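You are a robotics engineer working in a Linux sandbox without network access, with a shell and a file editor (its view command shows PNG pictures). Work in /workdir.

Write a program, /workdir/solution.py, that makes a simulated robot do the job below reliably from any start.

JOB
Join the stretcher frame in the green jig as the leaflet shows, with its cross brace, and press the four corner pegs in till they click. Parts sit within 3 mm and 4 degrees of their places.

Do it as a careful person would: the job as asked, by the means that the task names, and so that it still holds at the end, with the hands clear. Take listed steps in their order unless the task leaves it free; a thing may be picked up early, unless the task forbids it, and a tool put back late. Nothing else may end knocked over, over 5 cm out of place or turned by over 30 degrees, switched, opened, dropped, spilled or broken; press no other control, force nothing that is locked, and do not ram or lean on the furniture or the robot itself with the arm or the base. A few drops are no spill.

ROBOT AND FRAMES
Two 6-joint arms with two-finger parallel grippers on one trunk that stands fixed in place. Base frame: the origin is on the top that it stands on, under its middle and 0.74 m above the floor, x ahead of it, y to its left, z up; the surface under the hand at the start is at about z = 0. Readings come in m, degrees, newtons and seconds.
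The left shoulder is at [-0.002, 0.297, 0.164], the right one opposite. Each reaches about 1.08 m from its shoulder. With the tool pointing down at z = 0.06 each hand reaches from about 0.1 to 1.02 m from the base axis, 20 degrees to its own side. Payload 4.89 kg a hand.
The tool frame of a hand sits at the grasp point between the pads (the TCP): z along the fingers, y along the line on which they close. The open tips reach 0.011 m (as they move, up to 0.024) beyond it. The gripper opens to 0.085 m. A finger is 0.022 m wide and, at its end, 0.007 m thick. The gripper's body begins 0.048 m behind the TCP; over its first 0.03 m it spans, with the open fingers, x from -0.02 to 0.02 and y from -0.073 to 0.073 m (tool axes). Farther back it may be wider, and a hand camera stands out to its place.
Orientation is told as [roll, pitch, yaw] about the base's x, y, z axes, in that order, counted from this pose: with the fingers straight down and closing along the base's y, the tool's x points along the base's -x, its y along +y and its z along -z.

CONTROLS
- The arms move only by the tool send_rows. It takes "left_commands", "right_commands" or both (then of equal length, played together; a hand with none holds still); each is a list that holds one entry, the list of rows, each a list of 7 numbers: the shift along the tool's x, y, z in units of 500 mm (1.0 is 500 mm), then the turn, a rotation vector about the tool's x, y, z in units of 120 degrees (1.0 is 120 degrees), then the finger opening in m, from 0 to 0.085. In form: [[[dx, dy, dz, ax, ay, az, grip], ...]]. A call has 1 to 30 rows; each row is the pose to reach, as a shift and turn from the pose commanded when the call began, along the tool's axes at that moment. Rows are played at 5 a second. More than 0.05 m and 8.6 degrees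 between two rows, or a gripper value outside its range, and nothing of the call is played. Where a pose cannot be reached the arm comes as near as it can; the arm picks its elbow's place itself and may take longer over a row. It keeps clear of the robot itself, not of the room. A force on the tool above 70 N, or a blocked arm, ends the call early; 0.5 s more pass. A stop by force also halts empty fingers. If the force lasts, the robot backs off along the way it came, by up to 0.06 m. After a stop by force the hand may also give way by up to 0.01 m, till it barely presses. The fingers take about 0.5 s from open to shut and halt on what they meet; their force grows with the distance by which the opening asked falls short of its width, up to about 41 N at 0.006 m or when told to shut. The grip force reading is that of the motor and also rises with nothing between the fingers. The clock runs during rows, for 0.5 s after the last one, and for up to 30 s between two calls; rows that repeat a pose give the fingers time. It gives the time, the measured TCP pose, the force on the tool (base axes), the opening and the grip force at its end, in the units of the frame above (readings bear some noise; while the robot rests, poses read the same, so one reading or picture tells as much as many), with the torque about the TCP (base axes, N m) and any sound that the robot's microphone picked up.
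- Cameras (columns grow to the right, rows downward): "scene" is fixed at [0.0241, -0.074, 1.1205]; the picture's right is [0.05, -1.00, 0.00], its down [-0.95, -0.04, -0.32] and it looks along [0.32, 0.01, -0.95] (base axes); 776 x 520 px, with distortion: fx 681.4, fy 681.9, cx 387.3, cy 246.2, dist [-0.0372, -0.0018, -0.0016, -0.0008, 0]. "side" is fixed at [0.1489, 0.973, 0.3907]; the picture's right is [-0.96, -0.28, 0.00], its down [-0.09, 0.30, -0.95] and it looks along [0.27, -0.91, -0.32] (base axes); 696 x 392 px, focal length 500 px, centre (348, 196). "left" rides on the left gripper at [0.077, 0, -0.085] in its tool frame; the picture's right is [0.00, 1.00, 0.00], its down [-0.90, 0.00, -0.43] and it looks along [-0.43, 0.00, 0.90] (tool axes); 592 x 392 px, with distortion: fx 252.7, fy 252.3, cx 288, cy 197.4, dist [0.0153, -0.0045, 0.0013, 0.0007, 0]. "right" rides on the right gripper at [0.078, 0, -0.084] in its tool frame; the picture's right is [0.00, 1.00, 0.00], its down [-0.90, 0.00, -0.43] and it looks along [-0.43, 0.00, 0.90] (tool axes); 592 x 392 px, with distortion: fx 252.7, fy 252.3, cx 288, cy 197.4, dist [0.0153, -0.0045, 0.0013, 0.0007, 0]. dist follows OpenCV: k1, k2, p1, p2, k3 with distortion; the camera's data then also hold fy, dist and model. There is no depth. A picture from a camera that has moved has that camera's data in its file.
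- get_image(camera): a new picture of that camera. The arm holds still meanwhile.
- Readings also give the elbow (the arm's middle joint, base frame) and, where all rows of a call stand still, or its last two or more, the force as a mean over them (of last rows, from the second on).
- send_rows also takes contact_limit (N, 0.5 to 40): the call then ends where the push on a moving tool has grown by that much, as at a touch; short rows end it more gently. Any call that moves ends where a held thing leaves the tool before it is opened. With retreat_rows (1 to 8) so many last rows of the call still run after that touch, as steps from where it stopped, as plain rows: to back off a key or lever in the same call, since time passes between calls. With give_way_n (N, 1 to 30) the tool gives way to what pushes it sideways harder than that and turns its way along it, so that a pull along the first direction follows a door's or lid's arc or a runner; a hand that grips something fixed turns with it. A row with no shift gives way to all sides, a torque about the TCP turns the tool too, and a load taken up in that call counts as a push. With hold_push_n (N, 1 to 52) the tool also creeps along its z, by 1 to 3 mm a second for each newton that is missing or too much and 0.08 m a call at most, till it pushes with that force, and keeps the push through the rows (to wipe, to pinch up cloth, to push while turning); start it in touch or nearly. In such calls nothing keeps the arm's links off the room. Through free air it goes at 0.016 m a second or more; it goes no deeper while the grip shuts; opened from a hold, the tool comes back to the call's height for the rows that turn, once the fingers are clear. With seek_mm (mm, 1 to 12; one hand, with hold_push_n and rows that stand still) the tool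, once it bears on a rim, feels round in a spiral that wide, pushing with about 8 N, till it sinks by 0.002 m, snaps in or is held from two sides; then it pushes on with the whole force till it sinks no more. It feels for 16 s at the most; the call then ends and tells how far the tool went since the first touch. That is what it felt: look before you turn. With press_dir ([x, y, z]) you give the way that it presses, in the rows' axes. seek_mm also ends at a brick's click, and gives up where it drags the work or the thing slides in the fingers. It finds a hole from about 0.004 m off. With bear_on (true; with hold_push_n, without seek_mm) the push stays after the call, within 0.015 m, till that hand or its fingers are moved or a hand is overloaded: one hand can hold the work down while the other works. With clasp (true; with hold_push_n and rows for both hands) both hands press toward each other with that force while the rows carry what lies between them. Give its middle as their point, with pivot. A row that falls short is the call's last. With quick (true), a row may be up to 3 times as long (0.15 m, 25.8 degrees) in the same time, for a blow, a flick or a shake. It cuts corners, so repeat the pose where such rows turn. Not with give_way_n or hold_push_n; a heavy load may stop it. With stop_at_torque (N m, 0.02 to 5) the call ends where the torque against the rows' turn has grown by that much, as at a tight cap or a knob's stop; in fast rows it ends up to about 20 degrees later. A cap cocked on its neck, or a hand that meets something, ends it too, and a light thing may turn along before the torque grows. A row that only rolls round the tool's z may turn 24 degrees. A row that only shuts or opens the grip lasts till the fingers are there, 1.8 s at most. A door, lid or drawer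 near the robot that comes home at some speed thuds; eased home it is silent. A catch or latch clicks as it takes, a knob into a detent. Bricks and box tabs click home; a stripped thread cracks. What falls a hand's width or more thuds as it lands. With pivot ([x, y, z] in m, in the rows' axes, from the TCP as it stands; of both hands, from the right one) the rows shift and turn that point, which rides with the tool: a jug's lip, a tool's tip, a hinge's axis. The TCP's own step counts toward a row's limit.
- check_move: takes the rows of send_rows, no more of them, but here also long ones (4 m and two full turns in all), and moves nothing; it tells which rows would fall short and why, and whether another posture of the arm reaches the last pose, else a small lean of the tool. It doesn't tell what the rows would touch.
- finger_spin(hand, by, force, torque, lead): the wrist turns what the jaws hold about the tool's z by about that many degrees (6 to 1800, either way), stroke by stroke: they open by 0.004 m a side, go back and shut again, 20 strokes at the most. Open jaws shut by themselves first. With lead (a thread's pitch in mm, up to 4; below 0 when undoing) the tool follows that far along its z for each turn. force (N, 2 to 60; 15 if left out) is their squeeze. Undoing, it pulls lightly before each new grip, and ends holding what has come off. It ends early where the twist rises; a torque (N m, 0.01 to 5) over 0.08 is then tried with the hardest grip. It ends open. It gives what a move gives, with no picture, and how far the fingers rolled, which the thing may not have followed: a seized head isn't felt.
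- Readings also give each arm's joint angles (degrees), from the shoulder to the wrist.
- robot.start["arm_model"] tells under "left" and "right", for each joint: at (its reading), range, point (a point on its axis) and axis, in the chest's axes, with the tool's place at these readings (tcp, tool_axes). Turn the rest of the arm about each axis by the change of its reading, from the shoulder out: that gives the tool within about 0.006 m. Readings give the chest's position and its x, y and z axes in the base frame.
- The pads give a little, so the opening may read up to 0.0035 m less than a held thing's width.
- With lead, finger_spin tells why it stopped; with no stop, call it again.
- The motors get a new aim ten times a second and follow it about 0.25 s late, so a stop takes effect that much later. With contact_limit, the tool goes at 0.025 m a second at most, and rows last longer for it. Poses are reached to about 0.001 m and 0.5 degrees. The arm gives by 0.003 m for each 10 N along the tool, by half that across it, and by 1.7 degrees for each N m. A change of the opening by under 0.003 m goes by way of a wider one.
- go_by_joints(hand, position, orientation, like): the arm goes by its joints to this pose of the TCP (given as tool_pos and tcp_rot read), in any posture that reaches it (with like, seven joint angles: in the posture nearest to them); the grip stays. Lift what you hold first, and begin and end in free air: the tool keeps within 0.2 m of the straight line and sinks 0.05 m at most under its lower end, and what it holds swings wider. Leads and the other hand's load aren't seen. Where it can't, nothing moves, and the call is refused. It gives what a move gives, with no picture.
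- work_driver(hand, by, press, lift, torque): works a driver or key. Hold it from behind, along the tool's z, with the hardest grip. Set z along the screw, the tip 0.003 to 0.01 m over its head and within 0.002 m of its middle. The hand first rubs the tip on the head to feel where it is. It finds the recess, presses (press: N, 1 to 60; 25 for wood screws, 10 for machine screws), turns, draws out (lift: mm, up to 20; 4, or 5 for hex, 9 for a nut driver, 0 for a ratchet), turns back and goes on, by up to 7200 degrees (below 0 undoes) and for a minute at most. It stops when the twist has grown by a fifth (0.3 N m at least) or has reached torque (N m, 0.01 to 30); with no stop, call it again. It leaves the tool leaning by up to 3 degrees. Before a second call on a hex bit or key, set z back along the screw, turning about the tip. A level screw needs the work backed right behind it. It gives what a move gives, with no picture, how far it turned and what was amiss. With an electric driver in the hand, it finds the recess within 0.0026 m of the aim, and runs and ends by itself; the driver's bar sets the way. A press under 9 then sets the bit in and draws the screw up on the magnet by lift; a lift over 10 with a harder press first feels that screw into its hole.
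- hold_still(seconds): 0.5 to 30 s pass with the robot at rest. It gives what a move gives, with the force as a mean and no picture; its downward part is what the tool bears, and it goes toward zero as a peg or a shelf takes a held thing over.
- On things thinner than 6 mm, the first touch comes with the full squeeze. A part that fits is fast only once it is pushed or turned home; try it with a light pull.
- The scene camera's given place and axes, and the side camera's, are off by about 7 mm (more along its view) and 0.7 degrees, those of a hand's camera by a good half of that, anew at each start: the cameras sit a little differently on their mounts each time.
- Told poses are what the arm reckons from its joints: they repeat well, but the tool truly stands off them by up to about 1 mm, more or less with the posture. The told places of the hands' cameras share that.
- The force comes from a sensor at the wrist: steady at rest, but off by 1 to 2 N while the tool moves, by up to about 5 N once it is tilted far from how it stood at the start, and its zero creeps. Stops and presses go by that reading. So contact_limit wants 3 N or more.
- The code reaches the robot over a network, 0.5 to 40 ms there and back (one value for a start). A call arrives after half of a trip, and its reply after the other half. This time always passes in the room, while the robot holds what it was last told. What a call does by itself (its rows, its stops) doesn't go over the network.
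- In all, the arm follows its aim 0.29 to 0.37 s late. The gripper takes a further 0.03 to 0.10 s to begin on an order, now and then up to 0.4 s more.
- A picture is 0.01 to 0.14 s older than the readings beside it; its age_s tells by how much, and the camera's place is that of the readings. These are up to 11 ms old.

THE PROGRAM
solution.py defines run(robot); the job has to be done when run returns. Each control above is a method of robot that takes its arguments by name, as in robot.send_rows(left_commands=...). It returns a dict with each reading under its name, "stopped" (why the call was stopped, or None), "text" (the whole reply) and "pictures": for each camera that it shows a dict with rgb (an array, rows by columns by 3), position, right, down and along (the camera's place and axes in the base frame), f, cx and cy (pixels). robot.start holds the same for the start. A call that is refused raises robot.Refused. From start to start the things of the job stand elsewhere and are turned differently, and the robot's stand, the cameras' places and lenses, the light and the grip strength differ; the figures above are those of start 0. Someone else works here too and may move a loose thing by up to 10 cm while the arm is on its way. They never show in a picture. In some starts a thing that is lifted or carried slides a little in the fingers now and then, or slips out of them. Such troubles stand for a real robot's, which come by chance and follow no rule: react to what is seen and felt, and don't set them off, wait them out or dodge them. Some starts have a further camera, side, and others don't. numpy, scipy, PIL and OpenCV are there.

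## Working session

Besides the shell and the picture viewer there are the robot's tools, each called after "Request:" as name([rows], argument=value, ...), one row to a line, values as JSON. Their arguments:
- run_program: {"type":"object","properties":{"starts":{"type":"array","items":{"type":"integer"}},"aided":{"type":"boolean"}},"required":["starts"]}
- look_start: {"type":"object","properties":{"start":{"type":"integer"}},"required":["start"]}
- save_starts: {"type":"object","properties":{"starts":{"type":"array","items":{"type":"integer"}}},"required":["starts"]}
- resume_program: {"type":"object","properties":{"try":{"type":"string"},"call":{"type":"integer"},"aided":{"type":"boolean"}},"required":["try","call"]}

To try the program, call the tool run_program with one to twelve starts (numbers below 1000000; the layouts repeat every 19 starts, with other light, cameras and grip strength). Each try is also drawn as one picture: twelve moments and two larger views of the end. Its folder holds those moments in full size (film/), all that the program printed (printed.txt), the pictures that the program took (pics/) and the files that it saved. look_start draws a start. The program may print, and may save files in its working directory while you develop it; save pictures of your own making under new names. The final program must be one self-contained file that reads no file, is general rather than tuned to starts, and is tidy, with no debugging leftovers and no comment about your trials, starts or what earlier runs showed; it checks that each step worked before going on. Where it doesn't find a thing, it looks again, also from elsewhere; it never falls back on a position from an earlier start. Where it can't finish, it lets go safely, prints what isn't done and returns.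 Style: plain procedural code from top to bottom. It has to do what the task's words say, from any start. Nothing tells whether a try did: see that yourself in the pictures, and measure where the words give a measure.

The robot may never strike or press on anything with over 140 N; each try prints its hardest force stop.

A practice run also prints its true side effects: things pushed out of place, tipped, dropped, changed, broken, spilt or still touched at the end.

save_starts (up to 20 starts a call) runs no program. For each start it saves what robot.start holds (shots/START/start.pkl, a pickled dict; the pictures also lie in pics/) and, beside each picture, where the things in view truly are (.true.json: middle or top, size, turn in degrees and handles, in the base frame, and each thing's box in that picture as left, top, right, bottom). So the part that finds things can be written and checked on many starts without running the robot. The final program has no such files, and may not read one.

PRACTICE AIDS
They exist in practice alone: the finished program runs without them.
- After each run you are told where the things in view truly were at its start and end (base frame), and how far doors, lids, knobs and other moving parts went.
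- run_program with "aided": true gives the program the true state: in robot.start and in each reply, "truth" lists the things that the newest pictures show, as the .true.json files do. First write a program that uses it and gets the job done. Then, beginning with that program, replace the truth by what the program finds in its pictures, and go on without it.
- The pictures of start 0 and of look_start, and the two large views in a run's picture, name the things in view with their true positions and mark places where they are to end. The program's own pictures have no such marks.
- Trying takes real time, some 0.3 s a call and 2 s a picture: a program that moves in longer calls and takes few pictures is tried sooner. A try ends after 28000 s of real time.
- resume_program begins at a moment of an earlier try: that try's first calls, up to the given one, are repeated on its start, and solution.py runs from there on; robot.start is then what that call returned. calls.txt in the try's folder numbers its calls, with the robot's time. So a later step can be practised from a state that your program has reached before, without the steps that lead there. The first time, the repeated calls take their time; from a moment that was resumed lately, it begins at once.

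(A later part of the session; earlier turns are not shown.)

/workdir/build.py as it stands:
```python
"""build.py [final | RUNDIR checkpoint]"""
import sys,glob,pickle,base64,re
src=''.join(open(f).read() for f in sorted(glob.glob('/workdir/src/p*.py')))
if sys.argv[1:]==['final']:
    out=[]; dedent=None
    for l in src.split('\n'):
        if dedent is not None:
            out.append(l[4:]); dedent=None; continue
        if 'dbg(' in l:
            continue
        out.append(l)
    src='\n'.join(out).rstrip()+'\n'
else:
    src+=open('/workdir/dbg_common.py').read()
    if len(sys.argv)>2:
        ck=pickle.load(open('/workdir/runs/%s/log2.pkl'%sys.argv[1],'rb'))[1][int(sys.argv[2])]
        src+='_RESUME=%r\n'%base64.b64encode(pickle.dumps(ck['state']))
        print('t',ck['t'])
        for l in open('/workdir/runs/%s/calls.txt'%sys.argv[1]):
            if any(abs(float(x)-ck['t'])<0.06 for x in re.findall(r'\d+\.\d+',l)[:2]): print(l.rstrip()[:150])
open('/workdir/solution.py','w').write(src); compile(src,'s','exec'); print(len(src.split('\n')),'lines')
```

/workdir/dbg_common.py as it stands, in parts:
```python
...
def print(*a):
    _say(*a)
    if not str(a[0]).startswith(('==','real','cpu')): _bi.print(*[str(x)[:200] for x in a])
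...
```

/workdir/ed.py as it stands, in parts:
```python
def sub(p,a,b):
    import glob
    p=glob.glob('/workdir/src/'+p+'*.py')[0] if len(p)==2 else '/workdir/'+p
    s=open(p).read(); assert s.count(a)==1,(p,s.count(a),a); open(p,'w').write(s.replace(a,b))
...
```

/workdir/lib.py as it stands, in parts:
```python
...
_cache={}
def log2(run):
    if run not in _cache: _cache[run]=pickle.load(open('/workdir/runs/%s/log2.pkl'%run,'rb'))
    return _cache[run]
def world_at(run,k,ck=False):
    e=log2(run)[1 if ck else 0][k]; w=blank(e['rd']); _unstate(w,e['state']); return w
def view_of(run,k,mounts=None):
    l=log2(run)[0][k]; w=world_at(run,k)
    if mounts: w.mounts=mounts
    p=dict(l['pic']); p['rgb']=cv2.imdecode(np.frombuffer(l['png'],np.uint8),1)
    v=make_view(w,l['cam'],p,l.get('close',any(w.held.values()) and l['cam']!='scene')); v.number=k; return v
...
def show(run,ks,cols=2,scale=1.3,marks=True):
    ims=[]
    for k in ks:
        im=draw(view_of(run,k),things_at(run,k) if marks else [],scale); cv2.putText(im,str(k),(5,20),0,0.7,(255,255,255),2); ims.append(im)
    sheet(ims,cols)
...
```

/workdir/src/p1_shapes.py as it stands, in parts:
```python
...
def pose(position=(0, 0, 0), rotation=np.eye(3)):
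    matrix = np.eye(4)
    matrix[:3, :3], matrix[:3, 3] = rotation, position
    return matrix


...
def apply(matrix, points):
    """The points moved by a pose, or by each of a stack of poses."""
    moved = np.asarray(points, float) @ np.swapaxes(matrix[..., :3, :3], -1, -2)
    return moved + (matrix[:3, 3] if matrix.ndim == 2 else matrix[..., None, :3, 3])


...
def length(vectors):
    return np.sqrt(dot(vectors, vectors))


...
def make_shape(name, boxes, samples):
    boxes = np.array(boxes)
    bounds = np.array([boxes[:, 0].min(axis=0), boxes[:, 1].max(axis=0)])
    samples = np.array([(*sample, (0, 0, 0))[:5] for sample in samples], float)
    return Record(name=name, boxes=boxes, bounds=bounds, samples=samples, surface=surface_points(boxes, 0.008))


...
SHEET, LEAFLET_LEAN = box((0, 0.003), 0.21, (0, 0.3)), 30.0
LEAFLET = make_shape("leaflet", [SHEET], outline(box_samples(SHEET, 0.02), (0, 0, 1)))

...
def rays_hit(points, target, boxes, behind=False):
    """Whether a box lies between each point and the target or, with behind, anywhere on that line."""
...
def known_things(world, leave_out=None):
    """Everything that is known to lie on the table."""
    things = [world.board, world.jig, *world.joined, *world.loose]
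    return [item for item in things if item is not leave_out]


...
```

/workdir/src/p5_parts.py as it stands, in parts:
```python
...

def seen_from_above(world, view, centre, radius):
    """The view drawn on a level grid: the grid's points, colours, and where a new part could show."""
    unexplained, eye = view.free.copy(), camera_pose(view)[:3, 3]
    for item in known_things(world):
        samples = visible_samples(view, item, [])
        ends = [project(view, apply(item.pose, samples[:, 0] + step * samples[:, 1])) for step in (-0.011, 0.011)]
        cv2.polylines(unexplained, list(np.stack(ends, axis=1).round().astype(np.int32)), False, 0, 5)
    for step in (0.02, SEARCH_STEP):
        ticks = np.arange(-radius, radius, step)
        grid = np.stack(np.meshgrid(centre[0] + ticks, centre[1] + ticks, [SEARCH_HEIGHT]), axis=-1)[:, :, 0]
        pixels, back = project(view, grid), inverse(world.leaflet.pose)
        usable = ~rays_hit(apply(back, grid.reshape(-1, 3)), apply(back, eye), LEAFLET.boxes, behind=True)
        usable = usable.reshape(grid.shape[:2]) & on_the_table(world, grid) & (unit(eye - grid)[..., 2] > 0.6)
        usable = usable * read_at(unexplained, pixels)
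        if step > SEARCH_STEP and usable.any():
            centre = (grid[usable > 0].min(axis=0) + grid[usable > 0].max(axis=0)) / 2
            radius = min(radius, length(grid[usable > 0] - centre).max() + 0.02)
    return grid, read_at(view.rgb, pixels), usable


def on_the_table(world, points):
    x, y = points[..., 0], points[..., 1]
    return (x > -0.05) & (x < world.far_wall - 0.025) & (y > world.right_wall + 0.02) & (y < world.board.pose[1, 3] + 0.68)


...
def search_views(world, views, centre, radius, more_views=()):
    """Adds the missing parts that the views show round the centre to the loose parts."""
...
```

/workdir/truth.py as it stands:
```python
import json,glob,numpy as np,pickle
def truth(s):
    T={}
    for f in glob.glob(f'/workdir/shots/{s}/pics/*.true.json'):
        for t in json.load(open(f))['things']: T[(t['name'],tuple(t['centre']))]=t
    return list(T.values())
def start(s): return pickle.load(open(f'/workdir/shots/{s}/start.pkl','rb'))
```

```bash
cd /workdir; cat pl.sh; cat an.sh; head -60 runs/028_start54/dbg.txt | cut -c1-220; cat > tmp/s54.py <<'E'
import sys; sys.path.insert(0,'/workdir')
from lib import *
show('028_start54',[0,1,2,3,4,5],2,1.2)
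E
python tmp/s54.py
```

```text
#!/bin/bash
# compact log
grep -vE '^   \[[0-9]+\] (check|frame|$)' $(ls runs/$1/dbg.txt runs/$1/printed.txt 2>/dev/null | head -1) | sed -E 's/; the commanded pose.*//; s/the force on the tool changed by as much as was asked/touch/; s/; another posture.*//; s/ +/ /g; s/checkpoint/ck/' | cut -c1-${2:-190}
#!/bin/bash
# anomalies in a batch
for d in runs/$1_start*; do r=$(basename $d); echo "--- $r"; ./pl.sh $r ${2:-170} | grep -E 'Setback|PLAY|DISAGREES|HEARD|forgot|doubtful|not confirmed|searched|drag|put down|left the|not in its|Not done|While|grip gap|Error|stopped in row.*blocked'; done
== checkpoint 0 t 604.2 cpu 0 pics 0 joined 4 loose 5 {}
   [619] drag short bar [0.4777 0.0005 0.0152] [-0.01   -0.0173  0.    ] left [0.4728 0.0005 0.0574] [ 0.21  0.   -0.98] cost 3.5
PLAY left 9 short by [0.015  0.2534] joints [37.3, 25.1, 0.0, 112.2, 146.9, 97.5, 36.6] other [ -8. -12. 104.  92.  90.   0.] 
   None
   [662] dragged [-0.0097 -0.0169 -0.015 ] [-0.6, 2.0, 6.9]
== checkpoint 1 t 664.0 cpu 53 pics 2 joined 4 loose 5 {}
   [675] not confirmed short bar [ 0.468  -0.0164  0.0152] None 2
== checkpoint 2 t 674.9 cpu 55 pics 4 joined 4 loose 4 {}
   [688] searched for short bar [ 0.468  -0.0164  0.0152] still missing
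== checkpoint 3 t 688.3 cpu 58 pics 8 joined 4 loose 4 {}
   [824] doubtful short bar [ 0.271  -0.2842  0.0403] [-0.05  0.98  0.18] 0.71
== checkpoint 4 t 823.7 cpu 89 pics 29 joined 4 loose 5 {}
   [836] not confirmed short bar [ 0.271  -0.2842  0.0403] None 29
== checkpoint 5 t 836.2 cpu 91 pics 31 joined 4 loose 4 {}
   [856] doubtful short bar [ 0.259  -0.0336  0.0504] [ 0.   -0.5   0.87] 0.62
   [856] searched for short bar [ 0.271  -0.2842  0.0403] found
== checkpoint 6 t 855.5 cpu 96 pics 35 joined 4 loose 5 {}
   [865] not confirmed short bar [ 0.259  -0.0336  0.0504] None 35
== checkpoint 7 t 864.6 cpu 97 pics 37 joined 4 loose 4 {}
   [878] searched for short bar [ 0.259  -0.0336  0.0504] still missing
== checkpoint 8 t 878.5 cpu 100 pics 41 joined 4 loose 4 {}
   [1031] doubtful short bar [ 0.2637 -0.2845  0.046 ] [-0.03  0.96 -0.27] 0.72
== checkpoint 9 t 1030.7 cpu 129 pics 62 joined 4 loose 5 {}
   [1051] not confirmed short bar [ 0.2637 -0.2845  0.046 ] None 62
== checkpoint 10 t 1050.8 cpu 131 pics 64 joined 4 loose 4 {}
   [1084] searched for short bar [ 0.2637 -0.2845  0.046 ] still missing
== checkpoint 11 t 1083.8 cpu 136 pics 68 joined 4 loose 4 {}
   [1128] doubtful short bar [ 0.562  -0.1033  0.0422] [-0.38  0.01  0.93] 0.62
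== checkpoint 12 t 1128.1 cpu 155 pics 75 joined 4 loose 5 {}
   [1154] not confirmed short bar [ 0.562  -0.1033  0.0422] None 75
== checkpoint 13 t 1154.1 cpu 158 pics 77 joined 4 loose 4 {}
   [1168] searched for short bar [ 0.562  -0.1033  0.0422] still missing
== checkpoint 14 t 1168.1 cpu 162 pics 81 joined 4 loose 4 {}
   [1301] found short bar [ 0.2699 -0.2833  0.0426] [-0.06 -0.99  0.16] 0.76
== checkpoint 15 t 1301.3 cpu 204 pics 102 joined 4 loose 5 {}
   [1321] not confirmed short bar [ 0.2699 -0.2833  0.0426] None 102
== checkpoint 16 t 1321.3 cpu 206 pics 104 joined 4 loose 4 {}
   [1355] searched for short bar [ 0.2699 -0.2833  0.0426] still missing
== checkpoint 17 t 1355.0 cpu 212 pics 108 joined 4 loose 4 {}
Setback: a short bar cannot be found.
   [1610] 
== checkpoint 18 t 1610.3 cpu 269 pics 143 joined 4 loose 4 {}
   [1626] jig 143 [0.2652 0.087  0.034 ] 7.1 [  0.9 314. ]
   [1626] check 143 short bar 0.95 154 mm [-0.4  0.3 -0.1] deg [-1.4 -0.1 -0.2]
   [1626] check 143 cross brace 0.91 84 mm [ 0.3 -0.2 -0.2] deg [-0.1 -0.3 -0.1]
   [1626] check 143 long bar 0.95 166 mm [-0.1  0.2 -0.3] deg [0.2 0.  0.1]
   [1626] check 143 long bar 0.95 159 mm [-0.7  0.5  0. ] deg [ 0.2 -0.   0.1]
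== checkpoint 19 t 1625.9 cpu 271 pics 145 joined 4 loose 4 {}
   [1713] doubtful short bar [ 0.2751 -0.0297  0.0495] [ 0.01  0.99 -0.15] 0.60
== checkpoint 20 t 1713.3 cpu 293 pics 158 joined 4 loose 5 {}
   [1726] not confirmed short bar [ 0.2751 -0.0297  0.0495] None 158
== checkpoint 21 t 1725.6 cpu 297 pics 160 joined 4 loose 4 {}
   [1754] searched for short bar [ 0.2751 -0.0297  0.0495] still missing
== checkpoint 22 t 1753.5 cpu 304 pics 164 joined 4 loose 4 {}
Setback: a short bar cannot be found.
   [2004] 
== checkpoint 23 t 2003.5 cpu 359 pics 199 joined 4 loose 4 {}
   [2020] jig 199 [0.2651 0.0872 0.034 ] 7.1 [  0.9 312. ]
   [2020] check 199 short bar 0.93 154 mm [-0.4  0.4 -0.2] deg [-1.  -0.1 -0.1]
   [2020] check 199 cross brace 0.91 84 mm [ 0.4 -0.1 -0.2] deg [-0.1 -0.  -0.1]
```

View /workdir/tmp/a.png

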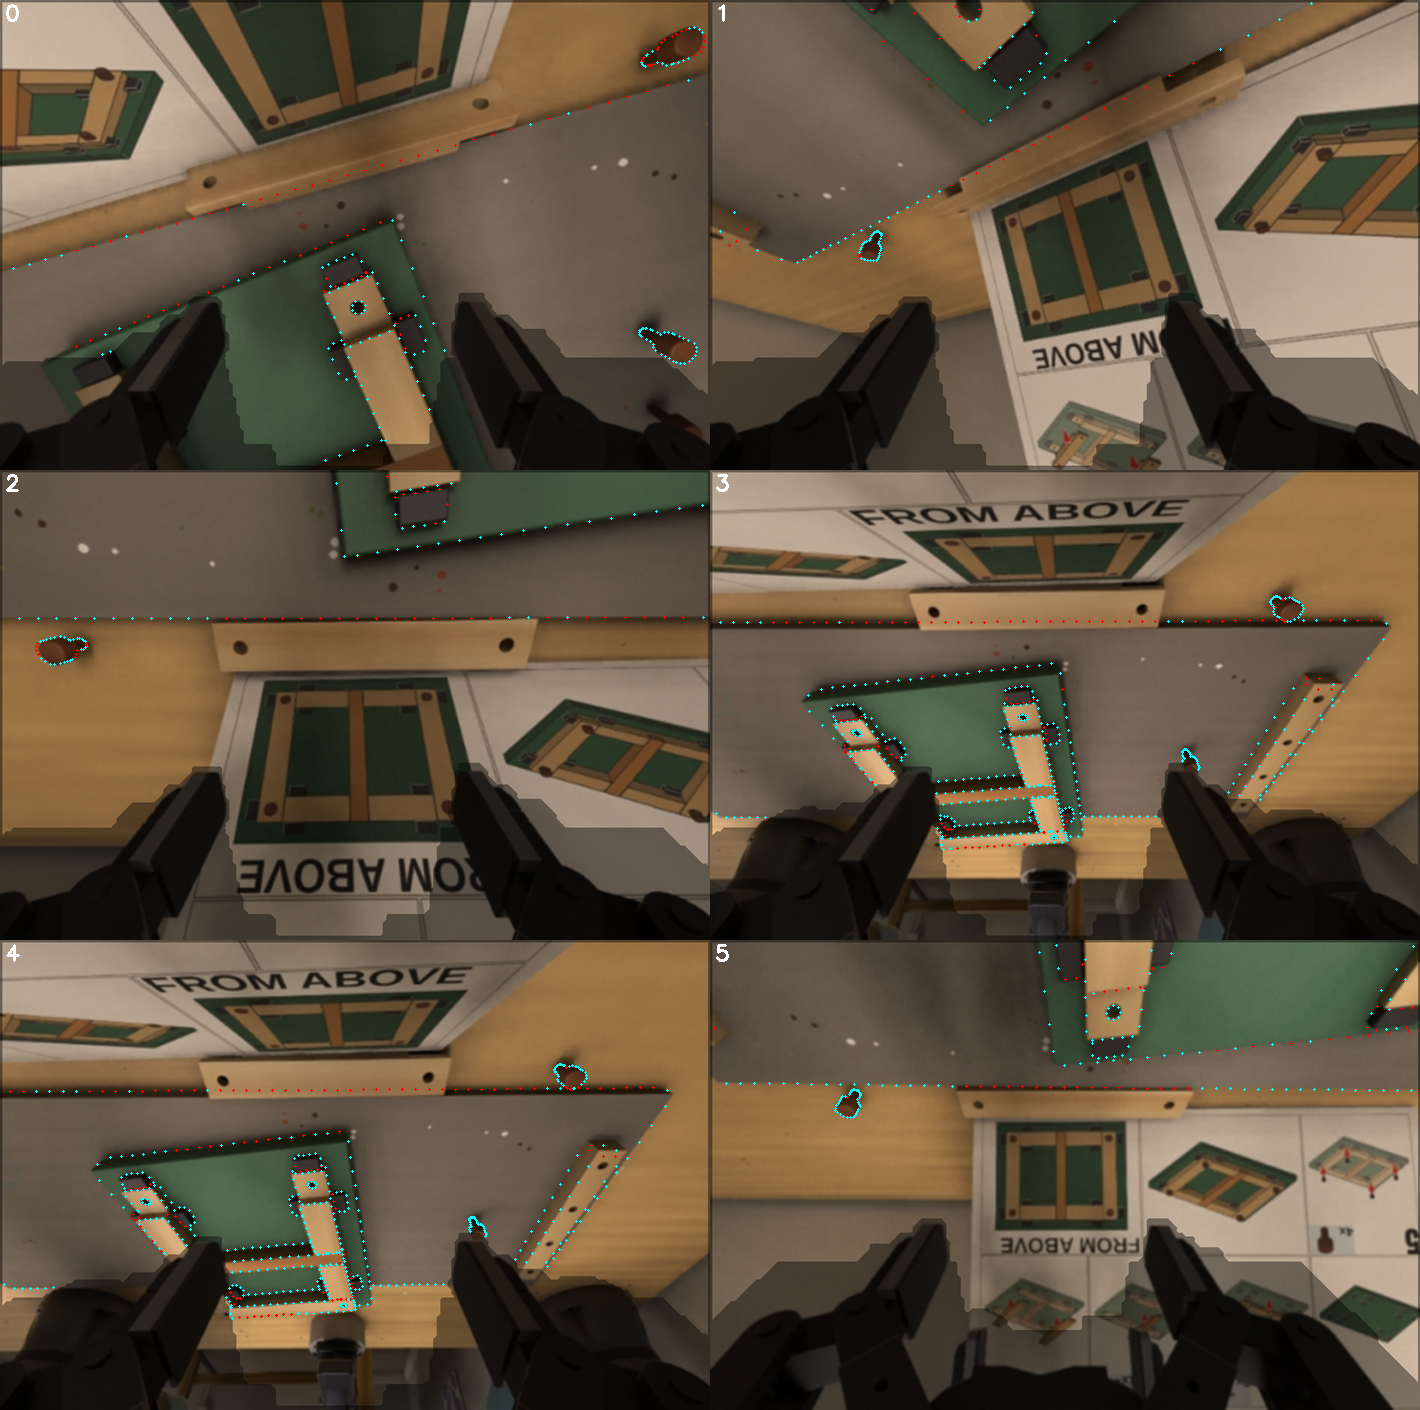

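```bash
cd /workdir; cat ed.py; cat > tmp/s54b.py <<'E'
import sys; sys.path.insert(0,'/workdir')
from lib import *
import lib
src=open('/workdir/src/p5_parts.py').read()
a=src.index('def seen_from_above'); b=src.index('def on_the_table')
f=src[a:b]
for name,g in (('as is',f),
  ('low leaflet',f.replace('LEAFLET.boxes','LEAFLET.boxes + [(0,0,0.025),(0,0,0)]')),
  ('no board',f.replace('known_things(world):','known_things(world, world.board):')),
  ('both',f.replace('known_things(world):','known_things(world, world.board):').replace('LEAFLET.boxes','LEAFLET.boxes + [(0,0,0.025),(0,0,0)]'))):
    exec(g,lib.__dict__)
    for ks in ((2,3),(4,5),(6,7)):
        w=world_at('028_start54',ks[-1]); V=[view_of('028_start54',k) for k in ks]
        t=time.time(); print(name,ks); search_views(w,V,np.array([0.468,-0.016,0.015]),0.3); print('   %.1f s'%(time.time()-t))
E
python tmp/s54b.py
```

```text
def sub(p,a,b):
    import glob
    p=glob.glob('/workdir/src/'+p+'*.py')[0] if len(p)==2 else '/workdir/'+p
    s=open(p).read(); assert s.count(a)==1,(p,s.count(a),a); open(p,'w').write(s.replace(a,b))
def func(p,name,new):
    import glob,re
    p=glob.glob('/workdir/src/'+p+'*.py')[0]; s=open(p).read()
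    i=s.index('def %s('%name); m=re.search(r'\n\n\n|\Z',s[i:]); j=i+m.start()
    new=new.strip('\n')
    open(p,'w').write(s[:i]+new+s[j:] if new else s[:i]+s[j+3:])
as is (2, 3)
   0.5 s
as is (4, 5)
   0.4 s
as is (6, 7)
   0.6 s
low leaflet (2, 3)
    found short bar [ 0.481  -0.0003  0.009 ] [0. 0. 1.] 0.96
   0.5 s
low leaflet (4, 5)
    doubtful short bar [ 0.4851 -0.0005  0.0165] [ 0.1  -0.1   0.99] 0.61
   1.8 s
low leaflet (6, 7)
    found short bar [0.4857 0.0004 0.0202] [-0.16 -0.29  0.94] 0.77
   1.0 s
no board (2, 3)
   2.3 s
no board (4, 5)
   2.2 s
no board (6, 7)
    doubtful short bar [ 0.4724 -0.0005  0.0338] [-0.24 -0.21  0.95] 0.58
   2.5 s
both (2, 3)
    found short bar [ 0.481  -0.0003  0.009 ] [0. 0. 1.] 0.96
   0.5 s
both (4, 5)
   2.9 s
both (6, 7)
    found short bar [ 0.4812 -0.0008  0.009 ] [0. 0. 1.] 0.94
   0.5 s
```

```bash
cd /workdir; cat > tmp/e1.py <<'E'
import sys; sys.path.insert(0,'/workdir')
from ed import *
sub('p5','''        usable = ~rays_hit(apply(back, grid.reshape(-1, 3)), apply(back, eye), LEAFLET.boxes, behind=True)
''','''        usable = ~rays_hit(apply(back, grid.reshape(-1, 3)), apply(back, eye), PRINTED_PART[None], behind=True)
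''')
sub('p1','''LEAFLET = make_shape(''','''PRINTED_PART = SHEET + [(0, 0, 0.025), (0, 0, 0)]
LEAFLET = make_shape(''')
E
python tmp/e1.py; cat > tmp/s55.py <<'E'
import sys,glob,os; sys.path.insert(0,'/workdir')
from lib import *
import lib
lib.dbg=lambda *a:None
for d in sorted(glob.glob('/workdir/runs/02[12]_start*')):
    run=os.path.basename(d); s=int(run.split('start')[1])
    L,CK=log2(run)
    k2=next(i for i,c in enumerate(CK) if c['state']['surveyed'])
    n1=sum(l['rd']['t']<=CK[k2-1]['t'] for l in L); n2=sum(l['rd']['t']<=CK[k2]['t'] for l in L)
    w=world_at(run,k2,True); old=w.loose; w.loose=[]
    V=[view_of(run,k,w.mounts) for k in range(n2)]
    t=time.time(); search_views(w,V[n2-7:],w.board.pose[:3,3],0.7,V[2:n2-7])
    diff=[ (p.shape.name,p.pose[:3,3].round(3)) for p in w.loose if min(length(p.pose[:3,3]-o.pose[:3,3]) for o in old)>0.01]
    print(run,len(old),len(w.loose),diff,'%.0f s'%(time.time()-t),flush=True); lib._cache.clear()
E
python tmp/s55.py
```

```text
021_start10 9 9 [] 4 s
021_start14 9 9 [('long bar', array([0.342, 0.3  , 0.023]))] 9 s
021_start19 9 9 [] 4 s
021_start22 8 9 [('long bar', array([0.35 , 0.524, 0.009]))] 5 s
021_start24 9 9 [] 4 s
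021_start30 8 8 [] 9 s
021_start31 9 9 [] 4 s
021_start32 9 9 [] 4 s
021_start34 8 8 [] 9 s
021_start4 9 9 [] 4 s
021_start6 9 9 [] 5 s
021_start7 9 9 [] 5 s
022_start14 9 9 [('long bar', array([0.342, 0.3  , 0.023]))] 10 s
022_start25 9 9 [] 4 s
022_start33 9 9 [] 4 s
022_start40 9 9 [] 4 s
022_start43 9 9 [] 4 s
022_start47 9 9 [] 5 s
022_start50 9 9 [] 5 s
022_start54 9 9 [] 5 s
022_start56 9 9 [] 5 s
022_start6 9 9 [] 5 s
```

```bash
cd /workdir; python -c "
import truth as TR
for t in TR.truth(14):
    if 'bar' in t['name']: print(t['name'],t['centre'],t['tilt'])
"; ./pl.sh 022_start14 | head -16; python build.py
```

```text
long stretcher bar [0.309, 0.3, 0.023] 0
short stretcher bar [0.259, -0.14, 0.023] 0
long stretcher bar [0.317, 0.376, 0.023] 0
short stretcher bar [0.121, -0.088, 0.009] 0
== ck 0 t 0.0 cpu 0 pics 0 joined 0 loose 0 {}
== ck 1 t 63.1 cpu 4 pics 10 joined 0 loose 0 {}
 [122] found short bar [ 0.259 -0.1397 0.023 ] [ 0. -0. 1.] 0.88
 [122] found short bar [ 0.1209 -0.0878 0.009 ] [ 0. -0. 1.] 0.95
 [122] found long bar [0.3168 0.3762 0.023 ] [-0. 0. 1.] 0.96
 [122] found peg [ 0.3581 -0.2108 0.0299] [-0. -0. 1.] 0.98
 [122] found peg [ 0.294 -0.2226 0.0299] [-0. -0. 1.] 0.98
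 [122] found peg [ 0.4391 -0.2759 0.0299] [-0. -0. 1.] 0.96
 [122] found long bar [0.3088 0.3002 0.023 ] [-0. -0. 1.] 0.97
 [122] found cross brace [0.2496 0.4902 0.023 ] [-0. -0. 1.] 0.94
 [122] found peg [ 0.3339 -0.3468 0.0159] [ 0. -0. 1.] 1.00
== ck 2 t 121.5 cpu 14 pics 17 joined 0 loose 9 {}
 [148] pick long bar [0.3088 0.3002 0.023 ] [-0. 0. 1.] fit 0.92 right cost 1.4 0.046
 [160] hover 0.97 94 mm [-0.2 0.3 0. ] deg [-0. -0. -0.]
== ck 3 t 171.0 cpu 18 pics 20 joined 0 loose 8 {'right': 'long bar'}
 [171] held 20 [0.97 0.92 0.74 0.75 0.92] 73 mm [0.2 0.1 0. ] deg [ 0.1 -0.4 0.1]
2088 lines
```

```bash
cd /workdir; cat > tmp/s56.py <<'E'
import sys,glob,os; sys.path.insert(0,'/workdir')
from lib import *
import lib
for run in ('022_start14',):
  for pp in (SHEET,PRINTED_PART):
    lib.PRINTED_PART=pp
    L,CK=log2(run)
    k2=2
    n1=sum(l['rd']['t']<=CK[k2-1]['t'] for l in L); n2=sum(l['rd']['t']<=CK[k2]['t'] for l in L)
    w=world_at(run,k2,True); old=w.loose; w.loose=[]
    V=[view_of(run,k,w.mounts) for k in range(n2)]
    t=time.time(); search_views(w,V[n2-7:],w.board.pose[:3,3],0.7,V[1:n2-7]); print(n1,n2)
E
python tmp/s56.py
```

```text
    found short bar [ 0.2591 -0.1397  0.023 ] [ 0. -0.  1.] 0.88
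    found short bar [ 0.1208 -0.0876  0.009 ] [-0. -0.  1.] 0.95
    found long bar [0.3165 0.3762 0.023 ] [-0. -0.  1.] 0.97
    found peg [ 0.3582 -0.2109  0.0299] [-0. -0.  1.] 0.98
    found peg [ 0.294  -0.2228  0.0299] [-0. -0.  1.] 0.98
    found peg [ 0.4391 -0.276   0.0299] [-0. -0.  1.] 0.98
    found long bar [0.3087 0.3005 0.023 ] [-0. -0.  1.] 0.97
    found cross brace [0.2494 0.49   0.023 ] [-0. -0.  1.] 0.94
    found peg [ 0.3341 -0.3467  0.0159] [-0. -0.  1.] 0.99
10 17
    found short bar [ 0.2591 -0.1397  0.023 ] [ 0. -0.  1.] 0.88
    found short bar [ 0.1208 -0.0876  0.009 ] [-0. -0.  1.] 0.95
    found long bar [0.3165 0.3762 0.023 ] [-0. -0.  1.] 0.97
    found peg [ 0.3582 -0.2109  0.0299] [-0. -0.  1.] 0.98
    found peg [ 0.294  -0.2228  0.0299] [-0. -0.  1.] 0.98
    found peg [ 0.4391 -0.276   0.0299] [-0. -0.  1.] 0.98
    found long bar [0.3087 0.3005 0.023 ] [-0. -0.  1.] 0.97
    found cross brace [0.2494 0.49   0.023 ] [-0. -0.  1.] 0.94
    found peg [ 0.3341 -0.3467  0.0159] [-0. -0.  1.] 0.99
10 17
```

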